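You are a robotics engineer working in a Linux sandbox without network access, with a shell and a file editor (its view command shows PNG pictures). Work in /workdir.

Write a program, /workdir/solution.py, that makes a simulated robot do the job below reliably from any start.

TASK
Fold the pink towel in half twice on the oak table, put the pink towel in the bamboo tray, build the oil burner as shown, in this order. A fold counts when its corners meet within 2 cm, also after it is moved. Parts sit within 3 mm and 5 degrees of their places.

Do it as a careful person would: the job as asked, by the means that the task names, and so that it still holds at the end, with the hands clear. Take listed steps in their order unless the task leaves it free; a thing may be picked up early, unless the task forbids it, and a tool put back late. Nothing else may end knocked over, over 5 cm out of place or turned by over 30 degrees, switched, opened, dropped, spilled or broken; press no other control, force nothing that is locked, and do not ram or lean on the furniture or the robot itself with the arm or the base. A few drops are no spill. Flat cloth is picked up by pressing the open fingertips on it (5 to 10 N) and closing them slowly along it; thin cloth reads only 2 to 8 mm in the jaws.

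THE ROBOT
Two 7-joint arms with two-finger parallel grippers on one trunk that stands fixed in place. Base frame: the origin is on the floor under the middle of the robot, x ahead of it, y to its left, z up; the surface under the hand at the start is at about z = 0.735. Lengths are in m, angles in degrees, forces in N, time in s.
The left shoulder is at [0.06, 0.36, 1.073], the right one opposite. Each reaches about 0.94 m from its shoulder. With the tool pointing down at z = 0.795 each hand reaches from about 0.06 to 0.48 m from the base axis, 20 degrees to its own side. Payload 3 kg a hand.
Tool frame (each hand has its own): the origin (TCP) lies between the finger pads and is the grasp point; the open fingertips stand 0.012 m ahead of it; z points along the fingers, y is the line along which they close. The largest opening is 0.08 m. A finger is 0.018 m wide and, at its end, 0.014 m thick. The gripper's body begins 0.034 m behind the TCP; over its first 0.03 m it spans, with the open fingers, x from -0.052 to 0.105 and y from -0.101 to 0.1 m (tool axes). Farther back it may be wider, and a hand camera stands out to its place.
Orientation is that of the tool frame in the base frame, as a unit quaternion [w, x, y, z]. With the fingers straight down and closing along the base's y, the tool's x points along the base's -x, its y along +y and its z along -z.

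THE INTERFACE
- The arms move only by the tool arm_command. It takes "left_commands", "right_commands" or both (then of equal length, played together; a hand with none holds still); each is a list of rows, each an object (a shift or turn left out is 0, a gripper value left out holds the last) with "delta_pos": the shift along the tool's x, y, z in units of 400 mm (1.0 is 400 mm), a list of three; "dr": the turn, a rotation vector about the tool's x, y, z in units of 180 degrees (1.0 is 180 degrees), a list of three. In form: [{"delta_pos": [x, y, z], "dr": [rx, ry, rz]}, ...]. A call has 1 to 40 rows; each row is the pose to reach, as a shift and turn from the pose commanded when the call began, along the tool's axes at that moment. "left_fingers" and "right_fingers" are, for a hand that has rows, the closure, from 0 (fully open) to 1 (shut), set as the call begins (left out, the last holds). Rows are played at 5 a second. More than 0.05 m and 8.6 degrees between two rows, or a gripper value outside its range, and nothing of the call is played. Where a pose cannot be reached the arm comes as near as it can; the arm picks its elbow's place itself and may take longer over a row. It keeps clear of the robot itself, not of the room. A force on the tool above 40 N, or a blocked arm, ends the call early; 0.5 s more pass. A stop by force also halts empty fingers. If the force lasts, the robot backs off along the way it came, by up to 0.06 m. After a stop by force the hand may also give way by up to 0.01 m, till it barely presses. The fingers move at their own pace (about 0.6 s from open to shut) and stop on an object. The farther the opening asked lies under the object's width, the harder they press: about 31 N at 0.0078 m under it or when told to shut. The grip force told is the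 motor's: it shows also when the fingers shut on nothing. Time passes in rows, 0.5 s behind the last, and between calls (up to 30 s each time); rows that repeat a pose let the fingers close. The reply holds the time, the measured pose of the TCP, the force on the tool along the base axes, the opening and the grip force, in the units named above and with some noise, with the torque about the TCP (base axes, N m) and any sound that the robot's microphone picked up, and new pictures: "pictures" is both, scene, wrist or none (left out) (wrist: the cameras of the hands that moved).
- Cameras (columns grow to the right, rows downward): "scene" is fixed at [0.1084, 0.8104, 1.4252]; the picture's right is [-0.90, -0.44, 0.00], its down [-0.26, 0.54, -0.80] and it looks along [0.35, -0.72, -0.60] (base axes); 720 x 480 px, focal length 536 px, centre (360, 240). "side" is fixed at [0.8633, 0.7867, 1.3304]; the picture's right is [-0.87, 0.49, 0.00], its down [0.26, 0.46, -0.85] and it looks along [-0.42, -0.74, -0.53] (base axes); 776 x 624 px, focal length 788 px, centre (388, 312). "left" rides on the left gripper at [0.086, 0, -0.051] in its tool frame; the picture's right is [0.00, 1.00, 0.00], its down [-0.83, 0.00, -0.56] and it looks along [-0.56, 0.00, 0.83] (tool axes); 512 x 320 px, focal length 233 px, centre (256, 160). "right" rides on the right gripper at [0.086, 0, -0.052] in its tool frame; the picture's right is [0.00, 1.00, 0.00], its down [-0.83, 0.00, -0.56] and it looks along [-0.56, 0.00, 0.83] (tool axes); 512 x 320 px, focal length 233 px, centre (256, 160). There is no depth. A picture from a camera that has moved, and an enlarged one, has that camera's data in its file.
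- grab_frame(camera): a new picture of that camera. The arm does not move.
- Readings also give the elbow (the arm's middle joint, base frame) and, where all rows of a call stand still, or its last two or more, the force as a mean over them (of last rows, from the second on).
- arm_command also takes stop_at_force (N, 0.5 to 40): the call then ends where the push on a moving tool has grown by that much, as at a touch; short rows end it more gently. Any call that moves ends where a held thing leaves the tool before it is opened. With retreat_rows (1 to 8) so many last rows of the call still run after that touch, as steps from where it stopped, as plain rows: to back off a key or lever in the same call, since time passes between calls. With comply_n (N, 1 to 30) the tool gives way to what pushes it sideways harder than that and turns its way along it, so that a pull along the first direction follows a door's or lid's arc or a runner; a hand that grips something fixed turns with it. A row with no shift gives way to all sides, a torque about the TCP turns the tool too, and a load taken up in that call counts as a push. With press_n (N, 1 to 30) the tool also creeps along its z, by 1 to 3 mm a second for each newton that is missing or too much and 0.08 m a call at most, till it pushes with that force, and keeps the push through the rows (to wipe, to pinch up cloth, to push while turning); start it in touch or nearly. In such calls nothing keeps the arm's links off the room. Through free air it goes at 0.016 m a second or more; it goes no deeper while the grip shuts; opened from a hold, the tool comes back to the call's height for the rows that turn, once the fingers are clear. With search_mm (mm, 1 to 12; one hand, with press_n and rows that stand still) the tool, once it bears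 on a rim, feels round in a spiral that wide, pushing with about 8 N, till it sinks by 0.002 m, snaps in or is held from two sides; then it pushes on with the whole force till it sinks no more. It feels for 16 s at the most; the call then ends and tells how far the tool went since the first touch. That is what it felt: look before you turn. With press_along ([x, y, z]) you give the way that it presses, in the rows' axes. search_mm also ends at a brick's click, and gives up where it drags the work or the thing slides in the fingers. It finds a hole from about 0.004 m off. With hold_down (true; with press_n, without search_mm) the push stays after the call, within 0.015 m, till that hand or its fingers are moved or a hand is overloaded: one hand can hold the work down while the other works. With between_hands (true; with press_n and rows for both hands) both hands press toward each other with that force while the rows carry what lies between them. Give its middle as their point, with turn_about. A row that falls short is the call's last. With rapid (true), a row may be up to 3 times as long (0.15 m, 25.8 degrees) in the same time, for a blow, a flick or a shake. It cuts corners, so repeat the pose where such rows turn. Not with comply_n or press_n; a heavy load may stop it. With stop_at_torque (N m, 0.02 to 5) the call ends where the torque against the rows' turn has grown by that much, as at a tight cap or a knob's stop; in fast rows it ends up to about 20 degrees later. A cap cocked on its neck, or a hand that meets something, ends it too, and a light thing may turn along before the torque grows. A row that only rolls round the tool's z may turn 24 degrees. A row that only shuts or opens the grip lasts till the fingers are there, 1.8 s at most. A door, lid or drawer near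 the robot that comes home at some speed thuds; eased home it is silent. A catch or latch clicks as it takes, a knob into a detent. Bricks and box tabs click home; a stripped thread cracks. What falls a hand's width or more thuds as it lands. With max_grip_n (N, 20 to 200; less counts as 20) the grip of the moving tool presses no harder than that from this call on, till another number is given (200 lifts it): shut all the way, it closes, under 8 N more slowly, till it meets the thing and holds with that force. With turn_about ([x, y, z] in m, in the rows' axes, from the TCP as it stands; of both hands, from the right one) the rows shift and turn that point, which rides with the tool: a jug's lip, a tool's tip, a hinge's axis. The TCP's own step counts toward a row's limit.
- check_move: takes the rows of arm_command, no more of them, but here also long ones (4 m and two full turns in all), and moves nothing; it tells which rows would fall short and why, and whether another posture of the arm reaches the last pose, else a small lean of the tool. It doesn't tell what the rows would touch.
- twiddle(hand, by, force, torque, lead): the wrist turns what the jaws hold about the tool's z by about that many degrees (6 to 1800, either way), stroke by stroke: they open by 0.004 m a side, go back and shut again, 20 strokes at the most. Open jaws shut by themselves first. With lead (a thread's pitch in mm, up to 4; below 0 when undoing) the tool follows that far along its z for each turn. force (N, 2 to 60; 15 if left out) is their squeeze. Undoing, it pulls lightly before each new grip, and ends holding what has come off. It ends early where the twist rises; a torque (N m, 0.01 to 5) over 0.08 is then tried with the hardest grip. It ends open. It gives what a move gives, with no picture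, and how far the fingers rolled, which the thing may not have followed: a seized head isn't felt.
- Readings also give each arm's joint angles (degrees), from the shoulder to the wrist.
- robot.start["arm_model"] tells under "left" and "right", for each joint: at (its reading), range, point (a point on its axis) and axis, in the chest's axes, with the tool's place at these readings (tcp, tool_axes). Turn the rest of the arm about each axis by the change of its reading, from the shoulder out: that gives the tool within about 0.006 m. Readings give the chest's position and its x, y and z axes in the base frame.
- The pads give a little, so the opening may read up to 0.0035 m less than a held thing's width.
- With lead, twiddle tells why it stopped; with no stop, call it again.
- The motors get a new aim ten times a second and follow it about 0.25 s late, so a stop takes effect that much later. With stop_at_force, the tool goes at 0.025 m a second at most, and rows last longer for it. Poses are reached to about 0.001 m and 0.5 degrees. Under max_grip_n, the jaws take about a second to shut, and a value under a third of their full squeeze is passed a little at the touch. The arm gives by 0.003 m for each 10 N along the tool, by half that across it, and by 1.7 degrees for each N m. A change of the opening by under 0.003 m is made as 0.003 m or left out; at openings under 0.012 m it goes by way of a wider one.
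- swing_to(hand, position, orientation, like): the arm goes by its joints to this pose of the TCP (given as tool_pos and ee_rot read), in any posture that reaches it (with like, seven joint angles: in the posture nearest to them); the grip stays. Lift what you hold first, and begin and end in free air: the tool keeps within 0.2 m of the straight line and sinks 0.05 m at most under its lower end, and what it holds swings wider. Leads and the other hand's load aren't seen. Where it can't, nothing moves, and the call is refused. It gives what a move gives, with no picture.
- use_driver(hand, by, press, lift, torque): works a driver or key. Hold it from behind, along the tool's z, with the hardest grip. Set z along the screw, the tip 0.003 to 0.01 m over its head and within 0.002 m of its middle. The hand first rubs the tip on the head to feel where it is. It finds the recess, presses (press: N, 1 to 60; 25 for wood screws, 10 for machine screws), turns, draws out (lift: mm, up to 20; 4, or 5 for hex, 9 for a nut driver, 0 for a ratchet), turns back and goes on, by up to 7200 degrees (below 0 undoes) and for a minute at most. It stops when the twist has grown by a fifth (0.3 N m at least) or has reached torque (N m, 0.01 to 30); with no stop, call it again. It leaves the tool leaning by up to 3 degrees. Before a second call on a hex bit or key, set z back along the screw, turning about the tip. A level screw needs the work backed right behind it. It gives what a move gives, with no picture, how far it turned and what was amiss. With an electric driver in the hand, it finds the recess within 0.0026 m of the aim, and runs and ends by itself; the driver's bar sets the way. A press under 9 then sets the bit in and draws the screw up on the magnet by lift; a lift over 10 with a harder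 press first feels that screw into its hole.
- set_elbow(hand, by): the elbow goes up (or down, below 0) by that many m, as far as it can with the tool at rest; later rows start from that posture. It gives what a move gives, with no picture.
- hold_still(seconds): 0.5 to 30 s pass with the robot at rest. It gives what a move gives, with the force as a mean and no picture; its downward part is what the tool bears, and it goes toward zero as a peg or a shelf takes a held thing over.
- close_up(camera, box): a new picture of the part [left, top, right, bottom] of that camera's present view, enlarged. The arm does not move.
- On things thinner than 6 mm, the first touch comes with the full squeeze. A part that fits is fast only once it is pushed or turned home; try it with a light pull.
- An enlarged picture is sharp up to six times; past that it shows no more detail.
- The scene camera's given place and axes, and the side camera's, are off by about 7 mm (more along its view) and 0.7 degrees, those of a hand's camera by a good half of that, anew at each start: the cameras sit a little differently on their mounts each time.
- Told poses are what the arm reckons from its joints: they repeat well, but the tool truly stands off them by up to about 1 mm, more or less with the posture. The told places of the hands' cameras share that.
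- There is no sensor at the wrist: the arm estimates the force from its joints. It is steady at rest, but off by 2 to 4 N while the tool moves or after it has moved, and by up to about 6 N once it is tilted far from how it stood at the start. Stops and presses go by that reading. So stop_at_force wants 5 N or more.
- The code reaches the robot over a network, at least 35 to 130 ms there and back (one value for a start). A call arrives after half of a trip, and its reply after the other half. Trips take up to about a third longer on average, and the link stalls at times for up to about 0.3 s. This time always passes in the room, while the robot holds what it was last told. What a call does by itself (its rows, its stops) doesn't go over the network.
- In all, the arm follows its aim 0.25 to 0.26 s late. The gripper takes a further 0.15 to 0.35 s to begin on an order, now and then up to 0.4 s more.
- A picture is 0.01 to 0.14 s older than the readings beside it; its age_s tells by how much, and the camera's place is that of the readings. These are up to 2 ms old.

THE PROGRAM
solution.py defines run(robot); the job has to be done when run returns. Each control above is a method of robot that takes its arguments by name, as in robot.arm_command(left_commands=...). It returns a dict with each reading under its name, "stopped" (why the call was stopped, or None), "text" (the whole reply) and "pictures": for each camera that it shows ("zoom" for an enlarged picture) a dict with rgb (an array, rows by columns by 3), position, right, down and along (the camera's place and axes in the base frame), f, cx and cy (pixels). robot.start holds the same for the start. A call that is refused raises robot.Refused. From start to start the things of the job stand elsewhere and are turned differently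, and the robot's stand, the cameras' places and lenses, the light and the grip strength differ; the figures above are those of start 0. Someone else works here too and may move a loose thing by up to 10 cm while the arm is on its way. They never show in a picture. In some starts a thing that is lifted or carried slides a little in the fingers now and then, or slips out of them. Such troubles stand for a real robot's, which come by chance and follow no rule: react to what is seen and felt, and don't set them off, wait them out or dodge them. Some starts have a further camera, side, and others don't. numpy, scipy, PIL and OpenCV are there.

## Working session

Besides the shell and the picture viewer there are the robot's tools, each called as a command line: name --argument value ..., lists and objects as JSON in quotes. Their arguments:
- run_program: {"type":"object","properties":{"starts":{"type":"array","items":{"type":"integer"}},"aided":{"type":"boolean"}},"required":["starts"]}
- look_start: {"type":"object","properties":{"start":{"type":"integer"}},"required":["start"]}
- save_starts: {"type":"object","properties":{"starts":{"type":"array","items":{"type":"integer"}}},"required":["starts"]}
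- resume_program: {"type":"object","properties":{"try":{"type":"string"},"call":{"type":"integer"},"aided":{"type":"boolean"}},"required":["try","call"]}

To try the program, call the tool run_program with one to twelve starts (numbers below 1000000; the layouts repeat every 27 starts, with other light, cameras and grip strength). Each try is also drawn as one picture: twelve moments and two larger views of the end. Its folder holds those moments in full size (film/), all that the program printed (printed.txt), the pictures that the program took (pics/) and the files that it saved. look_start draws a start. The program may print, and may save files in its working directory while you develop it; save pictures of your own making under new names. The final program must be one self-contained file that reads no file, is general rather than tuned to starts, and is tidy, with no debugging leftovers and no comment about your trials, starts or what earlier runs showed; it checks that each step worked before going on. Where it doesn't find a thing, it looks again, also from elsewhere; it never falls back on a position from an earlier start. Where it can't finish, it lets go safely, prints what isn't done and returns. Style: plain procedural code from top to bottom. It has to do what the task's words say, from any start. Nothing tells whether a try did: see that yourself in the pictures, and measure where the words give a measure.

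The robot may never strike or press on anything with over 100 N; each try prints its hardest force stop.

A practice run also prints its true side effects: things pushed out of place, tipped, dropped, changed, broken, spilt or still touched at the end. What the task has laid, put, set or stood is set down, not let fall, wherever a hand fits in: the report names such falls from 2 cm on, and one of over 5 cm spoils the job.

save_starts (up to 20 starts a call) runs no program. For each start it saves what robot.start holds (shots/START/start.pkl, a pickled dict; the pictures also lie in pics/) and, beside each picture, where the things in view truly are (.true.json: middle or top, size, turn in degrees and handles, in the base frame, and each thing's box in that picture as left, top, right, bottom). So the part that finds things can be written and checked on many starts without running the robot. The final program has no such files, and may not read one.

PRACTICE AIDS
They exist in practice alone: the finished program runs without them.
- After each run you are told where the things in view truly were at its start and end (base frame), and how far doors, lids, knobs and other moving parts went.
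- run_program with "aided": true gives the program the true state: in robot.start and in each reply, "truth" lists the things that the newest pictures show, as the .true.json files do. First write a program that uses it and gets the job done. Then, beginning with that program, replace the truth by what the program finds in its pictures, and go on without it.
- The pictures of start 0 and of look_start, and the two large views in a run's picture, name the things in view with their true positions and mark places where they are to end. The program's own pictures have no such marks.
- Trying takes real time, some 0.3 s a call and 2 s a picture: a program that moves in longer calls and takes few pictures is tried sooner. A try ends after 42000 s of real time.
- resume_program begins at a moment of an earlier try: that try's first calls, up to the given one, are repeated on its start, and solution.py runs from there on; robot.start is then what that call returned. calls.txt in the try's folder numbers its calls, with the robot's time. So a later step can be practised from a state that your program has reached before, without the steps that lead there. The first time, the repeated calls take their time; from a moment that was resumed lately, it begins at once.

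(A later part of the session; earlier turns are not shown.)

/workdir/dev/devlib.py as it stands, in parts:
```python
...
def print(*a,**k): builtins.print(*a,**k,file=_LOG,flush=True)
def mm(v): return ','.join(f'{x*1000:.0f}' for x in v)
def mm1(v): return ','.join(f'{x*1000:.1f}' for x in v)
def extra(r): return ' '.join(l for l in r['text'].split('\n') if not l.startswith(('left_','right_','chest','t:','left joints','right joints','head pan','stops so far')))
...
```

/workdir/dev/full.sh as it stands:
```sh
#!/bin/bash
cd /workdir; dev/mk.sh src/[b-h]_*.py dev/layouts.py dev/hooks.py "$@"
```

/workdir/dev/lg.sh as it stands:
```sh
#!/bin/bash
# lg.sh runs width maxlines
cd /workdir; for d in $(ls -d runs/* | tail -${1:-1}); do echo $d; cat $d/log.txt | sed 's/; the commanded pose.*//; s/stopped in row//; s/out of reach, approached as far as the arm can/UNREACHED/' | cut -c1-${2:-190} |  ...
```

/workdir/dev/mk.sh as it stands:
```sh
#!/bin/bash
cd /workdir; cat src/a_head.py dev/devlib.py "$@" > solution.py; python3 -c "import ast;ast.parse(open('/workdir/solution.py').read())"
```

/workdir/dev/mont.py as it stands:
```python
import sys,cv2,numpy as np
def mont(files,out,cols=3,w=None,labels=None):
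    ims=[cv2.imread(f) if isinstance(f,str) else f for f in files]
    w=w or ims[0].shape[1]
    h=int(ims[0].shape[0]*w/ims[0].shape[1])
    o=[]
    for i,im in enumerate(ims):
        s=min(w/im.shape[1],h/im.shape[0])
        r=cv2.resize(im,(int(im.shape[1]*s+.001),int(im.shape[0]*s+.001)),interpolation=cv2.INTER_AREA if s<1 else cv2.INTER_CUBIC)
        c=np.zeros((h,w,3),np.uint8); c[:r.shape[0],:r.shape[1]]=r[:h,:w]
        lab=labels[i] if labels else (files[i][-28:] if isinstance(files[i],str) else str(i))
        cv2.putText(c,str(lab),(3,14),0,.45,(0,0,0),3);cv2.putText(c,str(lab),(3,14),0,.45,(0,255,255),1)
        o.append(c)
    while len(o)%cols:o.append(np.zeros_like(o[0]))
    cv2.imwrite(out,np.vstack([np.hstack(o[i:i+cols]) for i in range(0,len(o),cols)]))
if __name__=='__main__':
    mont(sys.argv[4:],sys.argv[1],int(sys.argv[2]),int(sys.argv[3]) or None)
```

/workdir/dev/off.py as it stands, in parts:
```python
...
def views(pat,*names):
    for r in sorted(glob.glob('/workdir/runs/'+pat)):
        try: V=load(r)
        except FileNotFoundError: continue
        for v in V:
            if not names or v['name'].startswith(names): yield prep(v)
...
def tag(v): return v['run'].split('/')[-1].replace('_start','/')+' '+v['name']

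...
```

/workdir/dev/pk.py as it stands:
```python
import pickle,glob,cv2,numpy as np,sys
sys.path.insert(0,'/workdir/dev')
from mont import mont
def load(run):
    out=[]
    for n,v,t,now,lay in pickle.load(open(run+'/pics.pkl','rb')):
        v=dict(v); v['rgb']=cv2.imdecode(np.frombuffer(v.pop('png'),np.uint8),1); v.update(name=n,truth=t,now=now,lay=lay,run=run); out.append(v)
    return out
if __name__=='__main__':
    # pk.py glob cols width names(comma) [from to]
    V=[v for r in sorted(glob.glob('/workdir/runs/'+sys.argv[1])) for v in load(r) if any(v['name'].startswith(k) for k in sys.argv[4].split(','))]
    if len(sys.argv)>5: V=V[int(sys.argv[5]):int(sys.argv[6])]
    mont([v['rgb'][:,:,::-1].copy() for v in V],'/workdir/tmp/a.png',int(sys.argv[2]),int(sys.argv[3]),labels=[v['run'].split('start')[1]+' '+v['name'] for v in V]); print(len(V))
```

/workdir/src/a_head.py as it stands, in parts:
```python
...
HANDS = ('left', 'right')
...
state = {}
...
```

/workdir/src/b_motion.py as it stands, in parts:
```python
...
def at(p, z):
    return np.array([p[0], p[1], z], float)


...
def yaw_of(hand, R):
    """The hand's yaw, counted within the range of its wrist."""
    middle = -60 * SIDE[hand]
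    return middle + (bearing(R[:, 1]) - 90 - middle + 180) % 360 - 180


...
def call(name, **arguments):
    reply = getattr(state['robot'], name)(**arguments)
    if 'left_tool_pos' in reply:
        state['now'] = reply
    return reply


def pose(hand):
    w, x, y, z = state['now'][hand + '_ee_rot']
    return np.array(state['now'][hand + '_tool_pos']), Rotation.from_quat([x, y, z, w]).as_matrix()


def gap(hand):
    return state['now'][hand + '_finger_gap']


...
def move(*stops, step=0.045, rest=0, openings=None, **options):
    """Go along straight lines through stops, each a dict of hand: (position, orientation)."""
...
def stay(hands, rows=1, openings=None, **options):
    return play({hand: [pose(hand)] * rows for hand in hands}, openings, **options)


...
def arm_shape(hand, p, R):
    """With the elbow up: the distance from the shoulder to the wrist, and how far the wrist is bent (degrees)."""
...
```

```bash
cd /workdir && dev/lg.sh 4 200 80
```

```text
runs/028_start14
survey [0.76 0.95 0.73] layout 14 table 3,2 bamboo 1,3 leaflet 3,-5
@18 parts [0.98 0.99 0.77 0.75 0.94 0.72 0.7 ]
@21 chimney l yaws -40,-40 pitch -0 dz -0.3 @33 bottle l yaws -40,-40 pitch 10 dz -0.5 @44 tealight l yaws -40,-60 pitch -0 dz -0.1 @55 dish l yaws 60,-70 pitch -20   [@62  4 (left hand): the held thi
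@72 parts [0.98 0.99 0.7  0.77 0.93 0.69 0.66]
@72 dish l yaws 60,-80 pitch -20   [@79  5 (left hand): the held thing left the tool]
@89 parts [0.98 0.99 0.62 0.74 0.93 0.69 0.66]
@89 dish l yaws 60,-80 pitch -20 dz -0.1   unwind l [23, -2, -14, 114, -1, 68, 9]    to l [23, -2, -14, 114, -1, 68, 9]
@109 t=194.4 spread: open 0.32 209,74 173,-79 386,-16 257,138
  hem 1.74 403,-56 262,150 len 250 q 0.30 0.82 flat [] hands 0
  hem 1.59 171,114 171,-80 len 194 q 0.51 0.58 flat [False, False] hands 2
@116 t=207.8 spread: open 0.38 67,62 27,-112 244,-30 199,132
  hem 2.58 250,-72 202,140 len 217 q 0.70 0.86 flat [False] hands 1
@123 t=218.7 spread: open 0.38 65,61 16,-116 236,-33 198,132
  hem 2.32 244,-76 202,139 len 219 q 0.50 0.82 flat [True, False] hands 2
  l shift -2,-7 (0.7) @133 edge gap 5.7 z 750
  r shift -7,5 (1.1) @140 bite gap 4.7 z 751
  @143 taut 313 gaps 2.6,4.3
@151 t=279.3 spread: open 0.89 11,170 17,-213 278,-176 306,159
  hem 2.70 12,171 11,-212 len 383 q 0.98 0.63 flat [np.True_, True] hands 2
  l shift -1,-1 (0.7) @161 edge gap 4.3 z 750
  r shift 2,8 (0.9) @170 edge gap 7.2 z 750
  @172 taut 351 gaps 4.2,6.5
  half ['16,191 err -2,2', '37,-205 err -2,-1']
  half ['5,187 err -23,-0', '11,-201 err -3,-1']
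@187 STRIP top-bottom L -4,-9,8 R -1,-4,11
  box 419,154 fill 0.93
Not done: the towel is not folded
END t 346.6 calls 188
runs/028_start2
survey [0.73 0.95 0.87] layout 2 table 1,-2 bamboo 1,-1 leaflet 2,-0
@18 parts [0.97 0.98 0.52 0.85 0.85 0.81 0.59]
@21 tealight l yaws 70,-50 pitch 20 dz 0.3 @33 bottle l yaws -40,-40 pitch -0 dz -0.1 @47 t=85.0 spread: open 0.34 180,105 57,10 263,-74 270,146
  hem 2.26 239,-106 274,145 len 253 q 0.59 0.84 flat [False, False] hands 2
  l shift -2,2 (0.7) @55 bite gap 3.7 z 750
  r shift -1,9 (0.6) @63 bite gap 4.4 z 751
  @66 taut 307 gaps 3.7,4.1
@74 t=140.0 spread: open 0.89 15,178 13,-213 277,-161 298,168
  hem 2.81 17,176 11,-216 len 392 q 0.98 0.88 flat [np.True_, np.True_] hands 2
  l shift -2,2 (0.8) @84 edge gap 4.4 z 750
  r shift -1,5 (0.8) @93 edge gap 4.4 z 751
  [@94 right hand UNREACHED: row 4 (row 4: joint 6, 7 at its end (1 is at the shoulder); short by 0.035 m and 3.0 degrees)]
  [@97 right hand UNREACHED: row 4 (row 4: joint 6, 7 at its end (1 is at the shoulder); short by 0.022 m and 1.0 degrees)]
  [@99 right hand UNREACHED: row 1 (row 1: joint 6, 7 at its end (1 is at the shoulder); short by 0.038 m and 0.0 degrees)]
  [@100 right hand UNREACHED: row 1 (row 1: joint 6, 7 at its end (1 is at the shoulder); short by 0.02 m and 0.0 degrees)]
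  [@101 right hand UNREACHED: row 1 (row 1: joint 6, 7 at its end (1 is at the shoulder); short by 0.02 m and 0.0 degrees)]
  [@102 right hand UNREACHED: row 1 (row 1: joint 6, 7 at its end (1 is at the shoulder); short by 0.02 m and 0.0 degrees)]
  [@103 right hand UNREACHED: row 1 (row 1: joint 6, 7 at its end (1 is at the shoulder); short by 0.02 m and 0.0 degrees)]
  [@104 right hand UNREACHED: row 1 (row 1: joint 6, 7 at its end (1 is at the shoulder); short by 0.021 m and 0.0 degrees)]
  [@105 right hand UNREACHED: row 1 (row 1: joint 6, 7 at its end (1 is at the shoulder); short by 0.021 m and 0.0 degrees)]
  [@106 right hand UNREACHED: row 1 (row 1: joint 6, 7 at its end (1 is at the shoulder); short by 0.02 m and 0.0 degrees)]
  [@107 right hand UNREACHED: row 1 (row 1: joint 6, 7 at its end (1 is at the shoulder); short by 0.02 m and 0.0 degrees)]
  [@108 right hand UNREACHED: row 1 (row 1: joint 6, 7 at its end (1 is at the shoulder); short by 0.02 m and 0.0 degrees)]
  [@109 right hand UNREACHED: row 1 (row 1: joint 6, 7 at its end (1 is at the shoulder); short by 0.02 m and 0.0 degrees)]
  [@110 right hand UNREACHED: row 1 (row 1: joint 6, 7 at its end (1 is at the shoulder); short by 0.021 m and 0.0 degrees)]
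  [@111 right hand UNREACHED: row 1 (row 1: joint 6, 7 at its end (1 is at the shoulder); short by 0.021 m and 0.0 degrees)]
  [@112 right hand UNREACHED: row 1 (row 1: joint 6, 7 at its end (1 is at the shoulder); short by 0.02 m and 0.0 degrees)]
  [@113 right hand UNREACHED: row 1 (row 1: joint 6, 7 at its end (1 is at the shoulder); short by 0.02 m and 0.0 degrees)]
  [@114 right hand UNREACHED: row 1 (row 1: joint 6, 7 at its end (1 is at the shoulder); short by 0.02 m and 0.0 degrees)]
  [@115 right hand UNREACHED: row 1 (row 1: joint 6, 7 at its end (1 is at the shoulder); short by 0.039 m and 0.0 degrees)]
  unwind r [-46, 24, 72, 140, 125, -32, -209]    to r [10, -2, -1, 114, 0, 68, 8]
@118 t=203.6 spread: open 0.96 -1,191 -9,-202 273,-158 289,183
  hem 3.11 2,191 -9,-203 len 394 q 1.00 1.00 flat [np.True_] hands 1
@125 t=214.7 spread: open 0.94 -1,188 -8,-197 273,-158 290,183
  hem 3.14 1,188 -8,-199 len 387 q 1.00 1.00 flat [np.True_, np.True_] hands 2
  l shift -3,-0 (0.7) @135 edge gap 4.4 z 750
  r shift -0,2 (0.5) @144 edge gap 4.4 z 750
  @146 taut 383 gaps 4.4,2.6
  half ['16,223 err -3,2', '-9,-172 err -1,2']
  half ['11,222 err -3,3', '-2,-174 err -2,3']
@161 STRIP top-bottom L 4,5,13 R -7,20,11
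  box 418,154 fill 0.92
  spot D 67 room 7  r shift 1,-2 (0.2) @170 edge gap 8.1 z 752
  top 12,-4 rim gap 43
@177 PACKET spread 26 : -9,20,7 -7,-6,8 -12,16,21 | centre-tray -101,254
  box 218,159 fill 0.94
  r shift 3,2 (1.9) @186 bite gap 9.6 z 755
@192 TRAY spread 27 : 19,-3,6 -7,3,6 3,0,18 | centre-tray 15,5
  box 207,157 fill 0.81
END t 338.7 calls 193
runs/028_start24
survey [0.8  0.64 0.9 ] layout 24 table 3,0 bamboo -1,-1 leaflet 3,5
survey [0.73 0.66 0.87] layout 24 table 3,2 bamboo -1,1 leaflet 5,-1
@27 parts [0.94 0.99 0.64 0.79 0.96 0.74 0.66]
@30 bottle l yaws -20,-40 pitch -0 dz 0.0 @45 t=74.0 spread: open 0.32 191,69 103,-58 320,-92 251,131
  hem 2.11 305,-127 252,130 len 262 q 0.67 0.80 flat [] hands 0
  hem 1.97 322,-100 252,130 len 240 q 0.36 0.80 flat [] hands 0
@52 t=86.4 spread: open 0.39 89,74 3,-68 226,-81 240,131
  hem 2.80 198,-119 241,131 len 253 q 0.85 0.89 flat [False] hands 1
  hem 2.51 221,-90 241,131 len 221 q 0.58 0.89 flat [False] hands 1
@59 t=97.5 spread: open 0.4 89,69 -3,-69 228,-80 235,128
  hem 2.78 207,-125 237,128 len 255 q 0.72 0.84 flat [False] hands 1
@66 t=108.5 spread: open 0.4 88,69 -3,-69 231,-83 236,124
  hem 2.73 215,-130 239,125 len 256 q 0.65 0.83 flat [False] hands 1
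@73 t=119.3 spread: open 0.41 88,69 -3,-69 234,-86 238,124
  hem 2.72 217,-132 239,124 len 257 q 0.62 0.85 flat [False] hands 1
@80 t=130.3 spread: open 0.42 88,70 -2,-69 237,-88 241,124
  hem 2.70 220,-134 243,124 len 259 q 0.71 0.75 flat [False] hands 1
@87 t=141.1 spread: open 0.42 88,71 -2,-69 238,-89 242,125
  hem 2.86 221,-135 244,125 len 261 q 0.72 0.92 flat [False] hands 1
@94 t=152.1 spread: open 0.42 88,71 -2,-69 240,-90 243,126
  hem 2.78 221,-136 245,127 len 264 q 0.70 0.84 flat [False] hands 1
@101 t=163.0 spread: open 0.42 88,71 -2,-69 241,-91 244,127
  hem 2.70 224,-137 245,127 len 265 q 0.61 0.86 flat [False] hands 1
@108 t=173.8 spread: open 0.43 88,72 -2,-69 243,-93 245,129
  hem 2.76 224,-138 246,130 len 269 q 0.68 0.86 flat [False] hands 1
@115 t=184.8 spread: open 0.43 88,72 -2,-69 243,-94 247,132
  hem 2.57 224,-140 248,132 len 273 q 0.50 0.87 flat [False] hands 1
@122 t=195.7 spread: open 0.44 87,72 -2,-69 244,-96 247,133
  hem 2.35 224,-141 250,134 len 277 q 0.56 0.61 flat [False] hands 1
@129 t=206.5 spread: open 0.44 87,72 -2,-69 245,-96 249,134
  hem 2.59 223,-141 249,135 len 277 q 0.57 0.85 flat [False] hands 1
@136 t=217.5 spread: open 0.45 87,72 -2,-69 245,-98 252,134
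  hem 2.46 223,-142 254,135 len 280 q 0.58 0.70 flat [False] hands 1
Not done: the towel is not folded
END t 229.6 calls 142
runs/028_start8
survey [0.85 0.93 0.9 ] layout 8 table 1,2 bamboo 3,1 leaflet 2,-0
@18 parts [0.96 0.99 0.74 0.78 0.93 0.68 0.67]
@21 bottle l yaws -40,-40 pitch -0 dz 0.4 @33 bottle l yaws -50,-80 pitch 20 dz -0.3 @44 dish l yaws -40,-130 pitch 10 dz 0.0 @58 t=103.7 spread: open 0.33 153,116 86,-25 315,-15 196,182
  hem 1.80 301,-53 198,182 len 257 q 0.55 0.70 flat [False, False] hands 2
  l shift -0,-2 (0.7) @66 bite gap 3.9 z 752
  r shift -1,5 (1.1) @74 bite gap 6.0 z 752
  @77 taut 297 gaps 3.9,5.1
@85 t=158.1 spread: open 0.86 16,178 48,-207 308,-119 299,174
  hem 2.31 17,178 45,-212 len 391 q 0.97 0.58 flat [np.True_, np.False_] hands 2
  l shift -1,1 (0.9) @95 edge gap 4.3 z 750
  r shift 7,9 (1.2) @102 bite gap 4.3 z 751
  @105 taut 364 gaps 4.2,4.3
@113 t=211.3 spread: open 0.88 258,193 278,-199 52,-208 25,186
  hem 2.66 26,187 53,-210 len 398 q 0.81 0.76 flat [np.True_, True] hands 2
  unwind r [81, -7, -71, 114, -7, 69, 14]    to r [37, -2, -28, 114, -1, 68, 10]
  l shift -2,0 (0.9) @125 edge gap 4.2 z 750
  r shift -3,9 (0.7)   [@132  2 (right hand): the force on the tool passed its limit at 50 N]
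@134 edge gap 6.3 z 750
  @136 taut 359 gaps 4.2,6.0
  half ['10,190 err -22,-0', '15,-202 err -30,-1']
@147 STRIP top-bottom L -29,-6,0 R -60,6,0
  box 417,144 fill 0.90
  spot D 70 room 14  r shift 1,-1 (0.4) @156 edge gap 10.6 z 753
  top 4,16 rim gap 43
@163 PACKET spread 73 : -65,-2,0 -61,0,22 -70,19,34 | centre-tray -95,254
@165 PACKET spread 73 : -65,-2,0 -61,0,22 -70,19,34 | centre-tray -95,254
  box 204,158 fill 0.90
  r shift 4,-3 (2.6) @174 bite gap 9.2 z 760
@180 TRAY spread 249 : -131,184,16 10,-5,22 -7,-32,27 | centre-tray 4,12
  box 230,208 fill 0.69
END t 333.6 calls 181
```

```bash
cd /workdir && python3 dev/pk.py '028_start[18]*' 4 480 half,strip,top,packet,tray
```

```text
12
```

View /workdir/tmp/a.png

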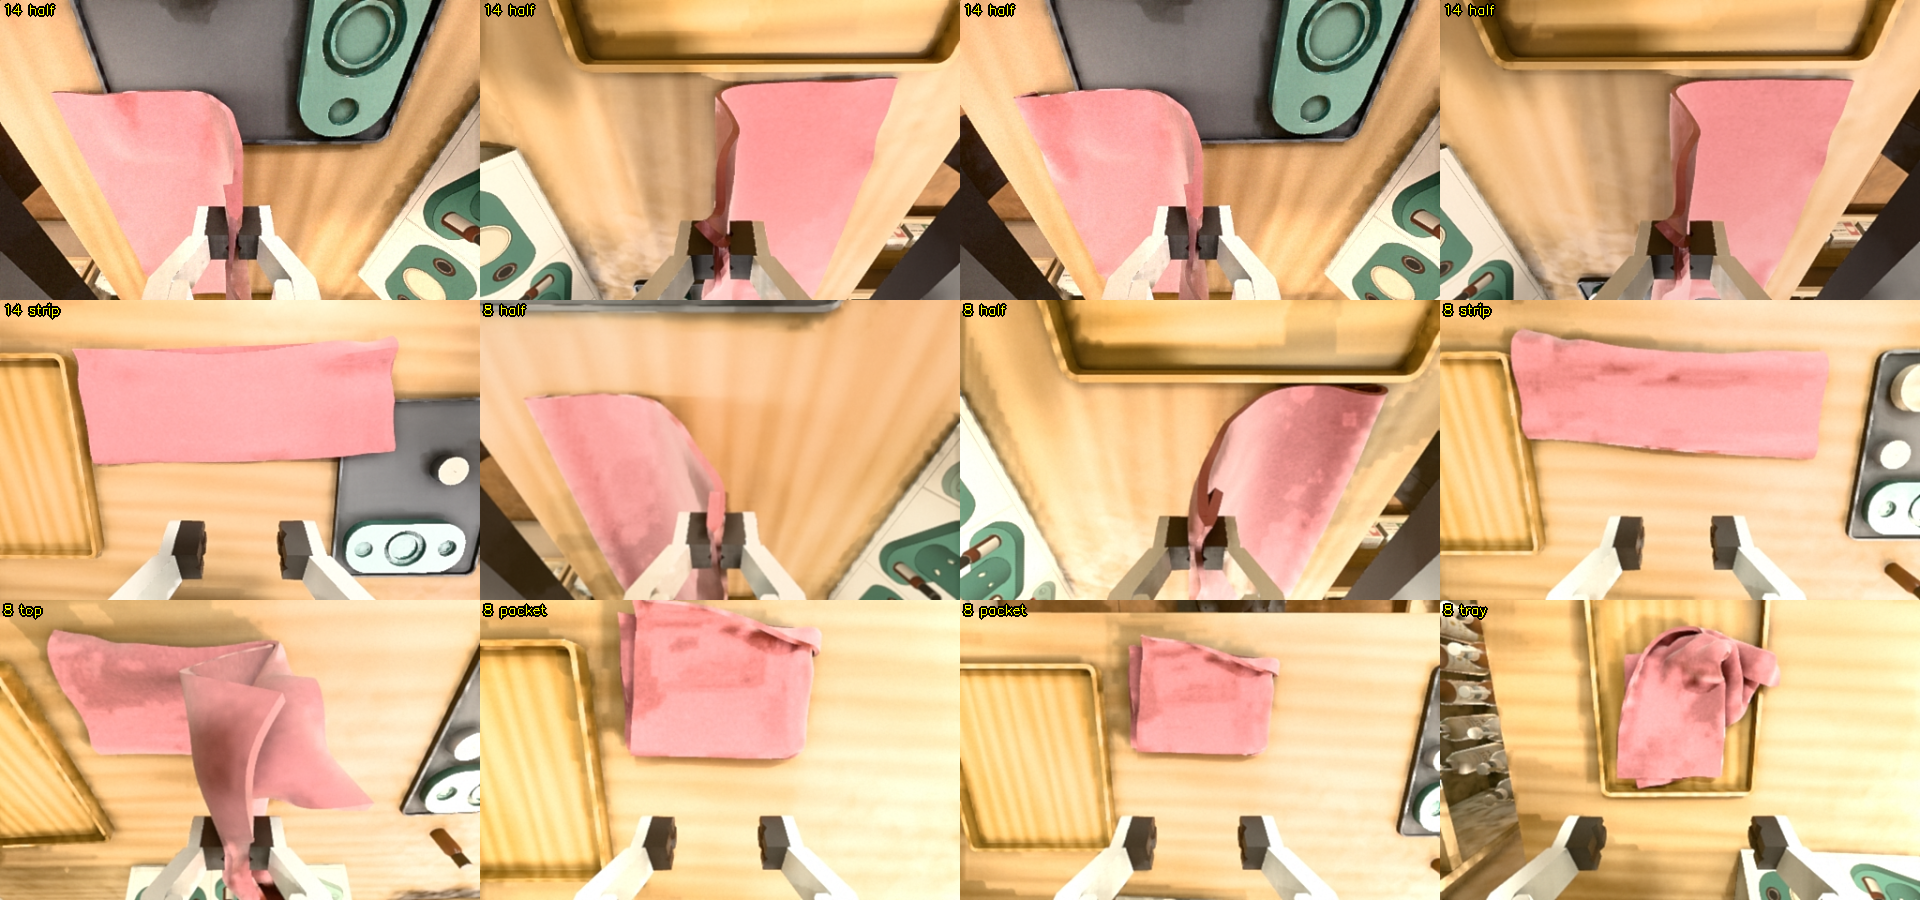

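```bash
cd /workdir && cat > dev/y1.py <<'E'
def J(t): print(t,[np.round(state['now'][h+'_joint angles']).astype(int).tolist() for h in HANDS],mm(pose('right')[0]),mm1([gap(h) for h in HANDS]),np.round(state['now']['right_contact_force'],0),state['now']['t'])
def run(robot):
    state.update(robot=robot,now=robot.start); J('start')
    for h in HANDS:
        r=call('set_elbow',hand=h,by=0.1); print(extra(r)); J('elbow')
    for z in (.8,.85,.9,1.0):
        move({h:(at(pose(h)[0],z),pose(h)[1]) for h in HANDS}); J(z)
    for z in (.9,.85,.8,.77):
        move({h:(at(pose(h)[0],z),pose(h)[1]) for h in HANDS}); J(z)
    for k in range(4):
        stay(HANDS,5); J('stay')
E
dev/full.sh dev/y1.py
```

```text
(no output)
```

resume_program --try "028_start2" --call 93 --aided true

```text
start 2: the program ran to its end; ended at 189 s after 14 calls; force stops 0; side effects: gt towel is still touched; picture: runs/029_start2/film.png
truly, at the start (base frame, m): pink towel middle [0.55, -0.074, 0.754], its own corners [[0.551, -0.006, 0.738], [0.428, -0.101, 0.738], [0.634, -0.185, 0.74], [0.641, 0.035, 0.741]], 34% lying open; oak table top [0.685, -0.09, 0.735], turned -90.0 degrees; bamboo tray top [0.545, -0.435, 0.74], turned -90.0 degrees; burner base middle [0.613, 0.245, 0.746], turned -90.0 degrees; unlit tealight middle [0.49, 0.094, 0.743], turned -142.0 degrees; burner chimney middle [0.748, 0.223, 0.769], turned -14.0 degrees; oil dish middle [0.482, 0.295, 0.749], turned 95.0 degrees; geranium oil bottle middle [0.432, 0.41, 0.765], turned -139.0 degrees; geranium oil bottle middle [0.462, 0.034, 0.765], turned 160.0 degrees; burner parts tray middle [0.535, 0.255, 0.739], turned -90.0 degrees; bamboo tray middle [0.545, -0.435, 0.745], turned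 -90.0 degrees; oil burner leaflet middle [0.824, -0.043, 0.868], turned -93.0 degrees
truly, at the end (base frame, m): pink towel middle [0.476, -0.108, 0.742], its own corners [[0.414, 0.062, 0.769], [0.404, -0.308, 0.774], [0.626, -0.285, 0.738], [0.587, 0.107, 0.739]], 79% lying open; oak table top [0.685, -0.09, 0.735], turned -90.0 degrees; bamboo tray top [0.545, -0.435, 0.74], turned -90.0 degrees; burner base middle [0.613, 0.245, 0.746], turned -90.0 degrees; unlit tealight middle [0.487, 0.187, 0.747], turned 98.0 degrees; burner chimney middle [0.748, 0.223, 0.769], turned -14.0 degrees; oil dish middle [0.482, 0.295, 0.749], turned 95.0 degrees; geranium oil bottle middle [0.432, 0.41, 0.765], turned -139.0 degrees; geranium oil bottle middle [0.527, 0.388, 0.765], turned 160.0 degrees; bamboo tray middle [0.545, -0.435, 0.745], turned -90.0 degrees; burner parts tray middle [0.535, 0.255, 0.739], turned -90.0 degrees; oil burner leaflet middle [0.824, -0.043, 0.868], turned -93.0 degrees
```

```bash
cd /workdir && dev/lg.sh 1 200 80; python3 - <<'E'
import sys; sys.path.insert(0,'dev')
from off import *
for v in views('028_start[28]','hover','half','top'):
    h=v['hand']; n=v['now']; p,R=v['tool']
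    print(tag(v),v['lay']['call'],h[0],mm(p),f"yaw {yaw_of(h,R):.0f} bend {arm_shape(h,p,R)[1]:.0f}",np.round(n[h+'_joint angles']).astype(int).tolist())
E
```

```text
runs/029_start2
start [[29, 29, 7, 139, -38, 10, -23], [-10, 29, 33, 147, 97, -16, -181]] 405,-297,751 4.4,4.4 [-1.  2.  6.] 173.9
left hand UNREACHED: row 1
elbow [[29, 29, 7, 139, -38, 10, -23], [-10, 29, 33, 147, 97, -16, -181]] 405,-297,751 4.4,4.4 [-1.  2.  6.] 174.8
right hand UNREACHED: row 1
elbow [[29, 29, 7, 139, -38, 10, -23], [-10, 29, 33, 147, 97, -16, -181]] 405,-297,751 4.4,4.4 [-1.  2.  6.] 175.7
0.8 [[22, 21, 15, 142, -31, 15, -29], [-29, 29, 52, 144, 115, -26, -204]] 405,-296,799 4.4,4.4 [ 1. -0.  1.] 176.6
  [@4 right hand UNREACHED: row 2 (row 2: joint 6, 7 at its end (1 is at the shoulder); short by 0.014 m and 0.0 degrees)]
0.85 [[16, 12, 23, 145, -20, 22, -38], [-44, 30, 67, 144, 120, -33, -210]] 404,-297,835 4.4,4.4 [ 1. -0.  1.] 177.6
  [@5 right hand UNREACHED: row 1 (row 1: joint 6, 7 at its end (1 is at the shoulder); short by 0.028 m and 0.0 degrees)]
0.9 [[15, 8, 26, 145, -15, 25, -42], [-44, 29, 68, 144, 120, -32, -209]] 403,-295,840 4.4,4.4 [ 1. -2.  0.] 178.3
  [@6 right hand UNREACHED: row 1 (row 1: joint 6, 7 at its end (1 is at the shoulder); short by 0.036 m and 0.0 degrees)]
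1.0 [[14, 2, 28, 145, -8, 29, -47], [-46, 29, 69, 144, 121, -32, -210]] 403,-296,844 4.4,4.4 [-0. -1.  1.] 179.1
  [@7 right hand UNREACHED: row 1 (row 1: joint 6, 7 at its end (1 is at the shoulder); short by 0.025 m and 0.0 degrees)]
0.9 [[14, 3, 28, 145, -9, 29, -46], [-47, 29, 71, 145, 121, -33, -210]] 402,-296,848 4.4,4.4 [0. 0. 1.] 179.9
0.85 [[16, 12, 24, 145, -21, 21, -37], [-48, 28, 71, 145, 121, -32, -209]] 402,-295,849 4.4,4.4 [ 0.  0. -0.] 180.8
0.8 [[21, 20, 16, 142, -31, 16, -29], [-33, 30, 57, 147, 108, -26, -195]] 402,-296,801 4.4,4.4 [1. 0. 0.] 181.8
0.77 [[25, 25, 12, 141, -36, 12, -25], [-23, 30, 47, 150, 94, -22, -180]] 402,-295,769 4.4,4.4 [ 1.  1. -0.] 182.6
stay [[25, 25, 12, 141, -36, 12, -25], [-23, 30, 47, 150, 94, -22, -180]] 402,-295,770 4.4,4.4 [ 1.  1. -0.] 184.2
stay [[25, 25, 12, 141, -36, 12, -25], [-23, 30, 47, 150, 94, -22, -180]] 402,-295,770 4.4,4.4 [ 1.  1. -0.] 185.8
stay [[25, 25, 12, 141, -36, 12, -25], [-23, 30, 47, 150, 94, -22, -180]] 402,-295,770 4.4,4.4 [ 1.  1. -0.] 187.3
stay [[25, 25, 12, 141, -36, 12, -25], [-23, 30, 47, 150, 94, -22, -180]] 402,-295,770 4.4,4.4 [1. 1. 0.] 188.9
028/2 hover 50 l 633,18,812 yaw -127 bend 41 [15, 42, 17, 99, -17, 42, -86]
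028/2 hover 58 r 609,-198,810 yaw 95 bend 30 [22, 29, -5, 122, 5, 29, -82]
028/2 hover 77 l 404,44,809 yaw -95 bend 13 [24, 18, 15, 144, -30, 16, -28]
028/2 hover 86 r 391,-305,810 yaw 103 bend 1 [41, 6, -22, 168, 34, 3, -118]
028/2 hover 128 l 386,57,810 yaw -90 bend 12 [18, 16, 20, 148, -33, 15, -21]
028/2 hover 137 r 377,-289,811 yaw 89 bend 1 [14, 3, -5, 171, -14, 1, -66]
028/2 half 149 l 558,76,876 yaw -90 bend 37 [3, 23, 27, 122, -17, 38, -49]
028/2 half 150 r 558,-299,876 yaw 90 bend 32 [4, 11, 3, 137, -1, 31, -82]
028/2 half 153 l 546,78,876 yaw -90 bend 36 [1, 22, 29, 124, -18, 38, -48]
028/2 half 154 r 572,-300,876 yaw 90 bend 33 [2, 13, 4, 134, -3, 33, -81]
028/2 hover 163 r 445,99,811 yaw -1 bend 42 [31, 36, 21, 110, -25, 45, 69]
028/2 top 173 r 441,-88,915 yaw -1 bend 35 [6, 2, 29, 143, -1, 35, 37]
028/2 hover 179 r 392,-260,810 yaw 61 bend 10 [-9, 6, 22, 164, -13, 11, -35]
028/8 hover 61 l 544,105,810 yaw -91 bend 27 [23, 26, 4, 127, -5, 27, -60]
028/8 hover 69 r 638,-96,810 yaw 118 bend 36 [31, 37, -7, 107, 7, 36, -98]
028/8 hover 88 l 374,99,810 yaw -95 bend 9 [30, 12, 6, 155, -23, 10, -36]
028/8 hover 97 r 390,-253,810 yaw 92 bend 10 [63, 7, -39, 164, 24, 11, -91]
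028/8 hover 118 l 389,109,812 yaw -86 bend 10 [15, 12, 17, 154, -33, 12, -22]
028/8 hover 127 r 408,-249,809 yaw 98 bend 4 [45, 8, -22, 164, 21, 4, -95]
028/8 half 139 l 531,116,874 yaw -90 bend 33 [1, 17, 25, 131, -14, 34, -53]
028/8 half 140 r 531,-234,876 yaw 90 bend 31 [51, 12, -35, 140, 12, 32, -84]
028/8 hover 149 r 423,116,810 yaw -4 bend 42 [70, 35, -17, 111, 9, 42, 52]
028/8 top 159 r 411,-42,914 yaw -4 bend 36 [62, 2, -20, 142, 1, 36, 45]
028/8 hover 167 r 349,-204,810 yaw 5 bend 9 [54, 4, -23, 168, 9, 9, 18]
```

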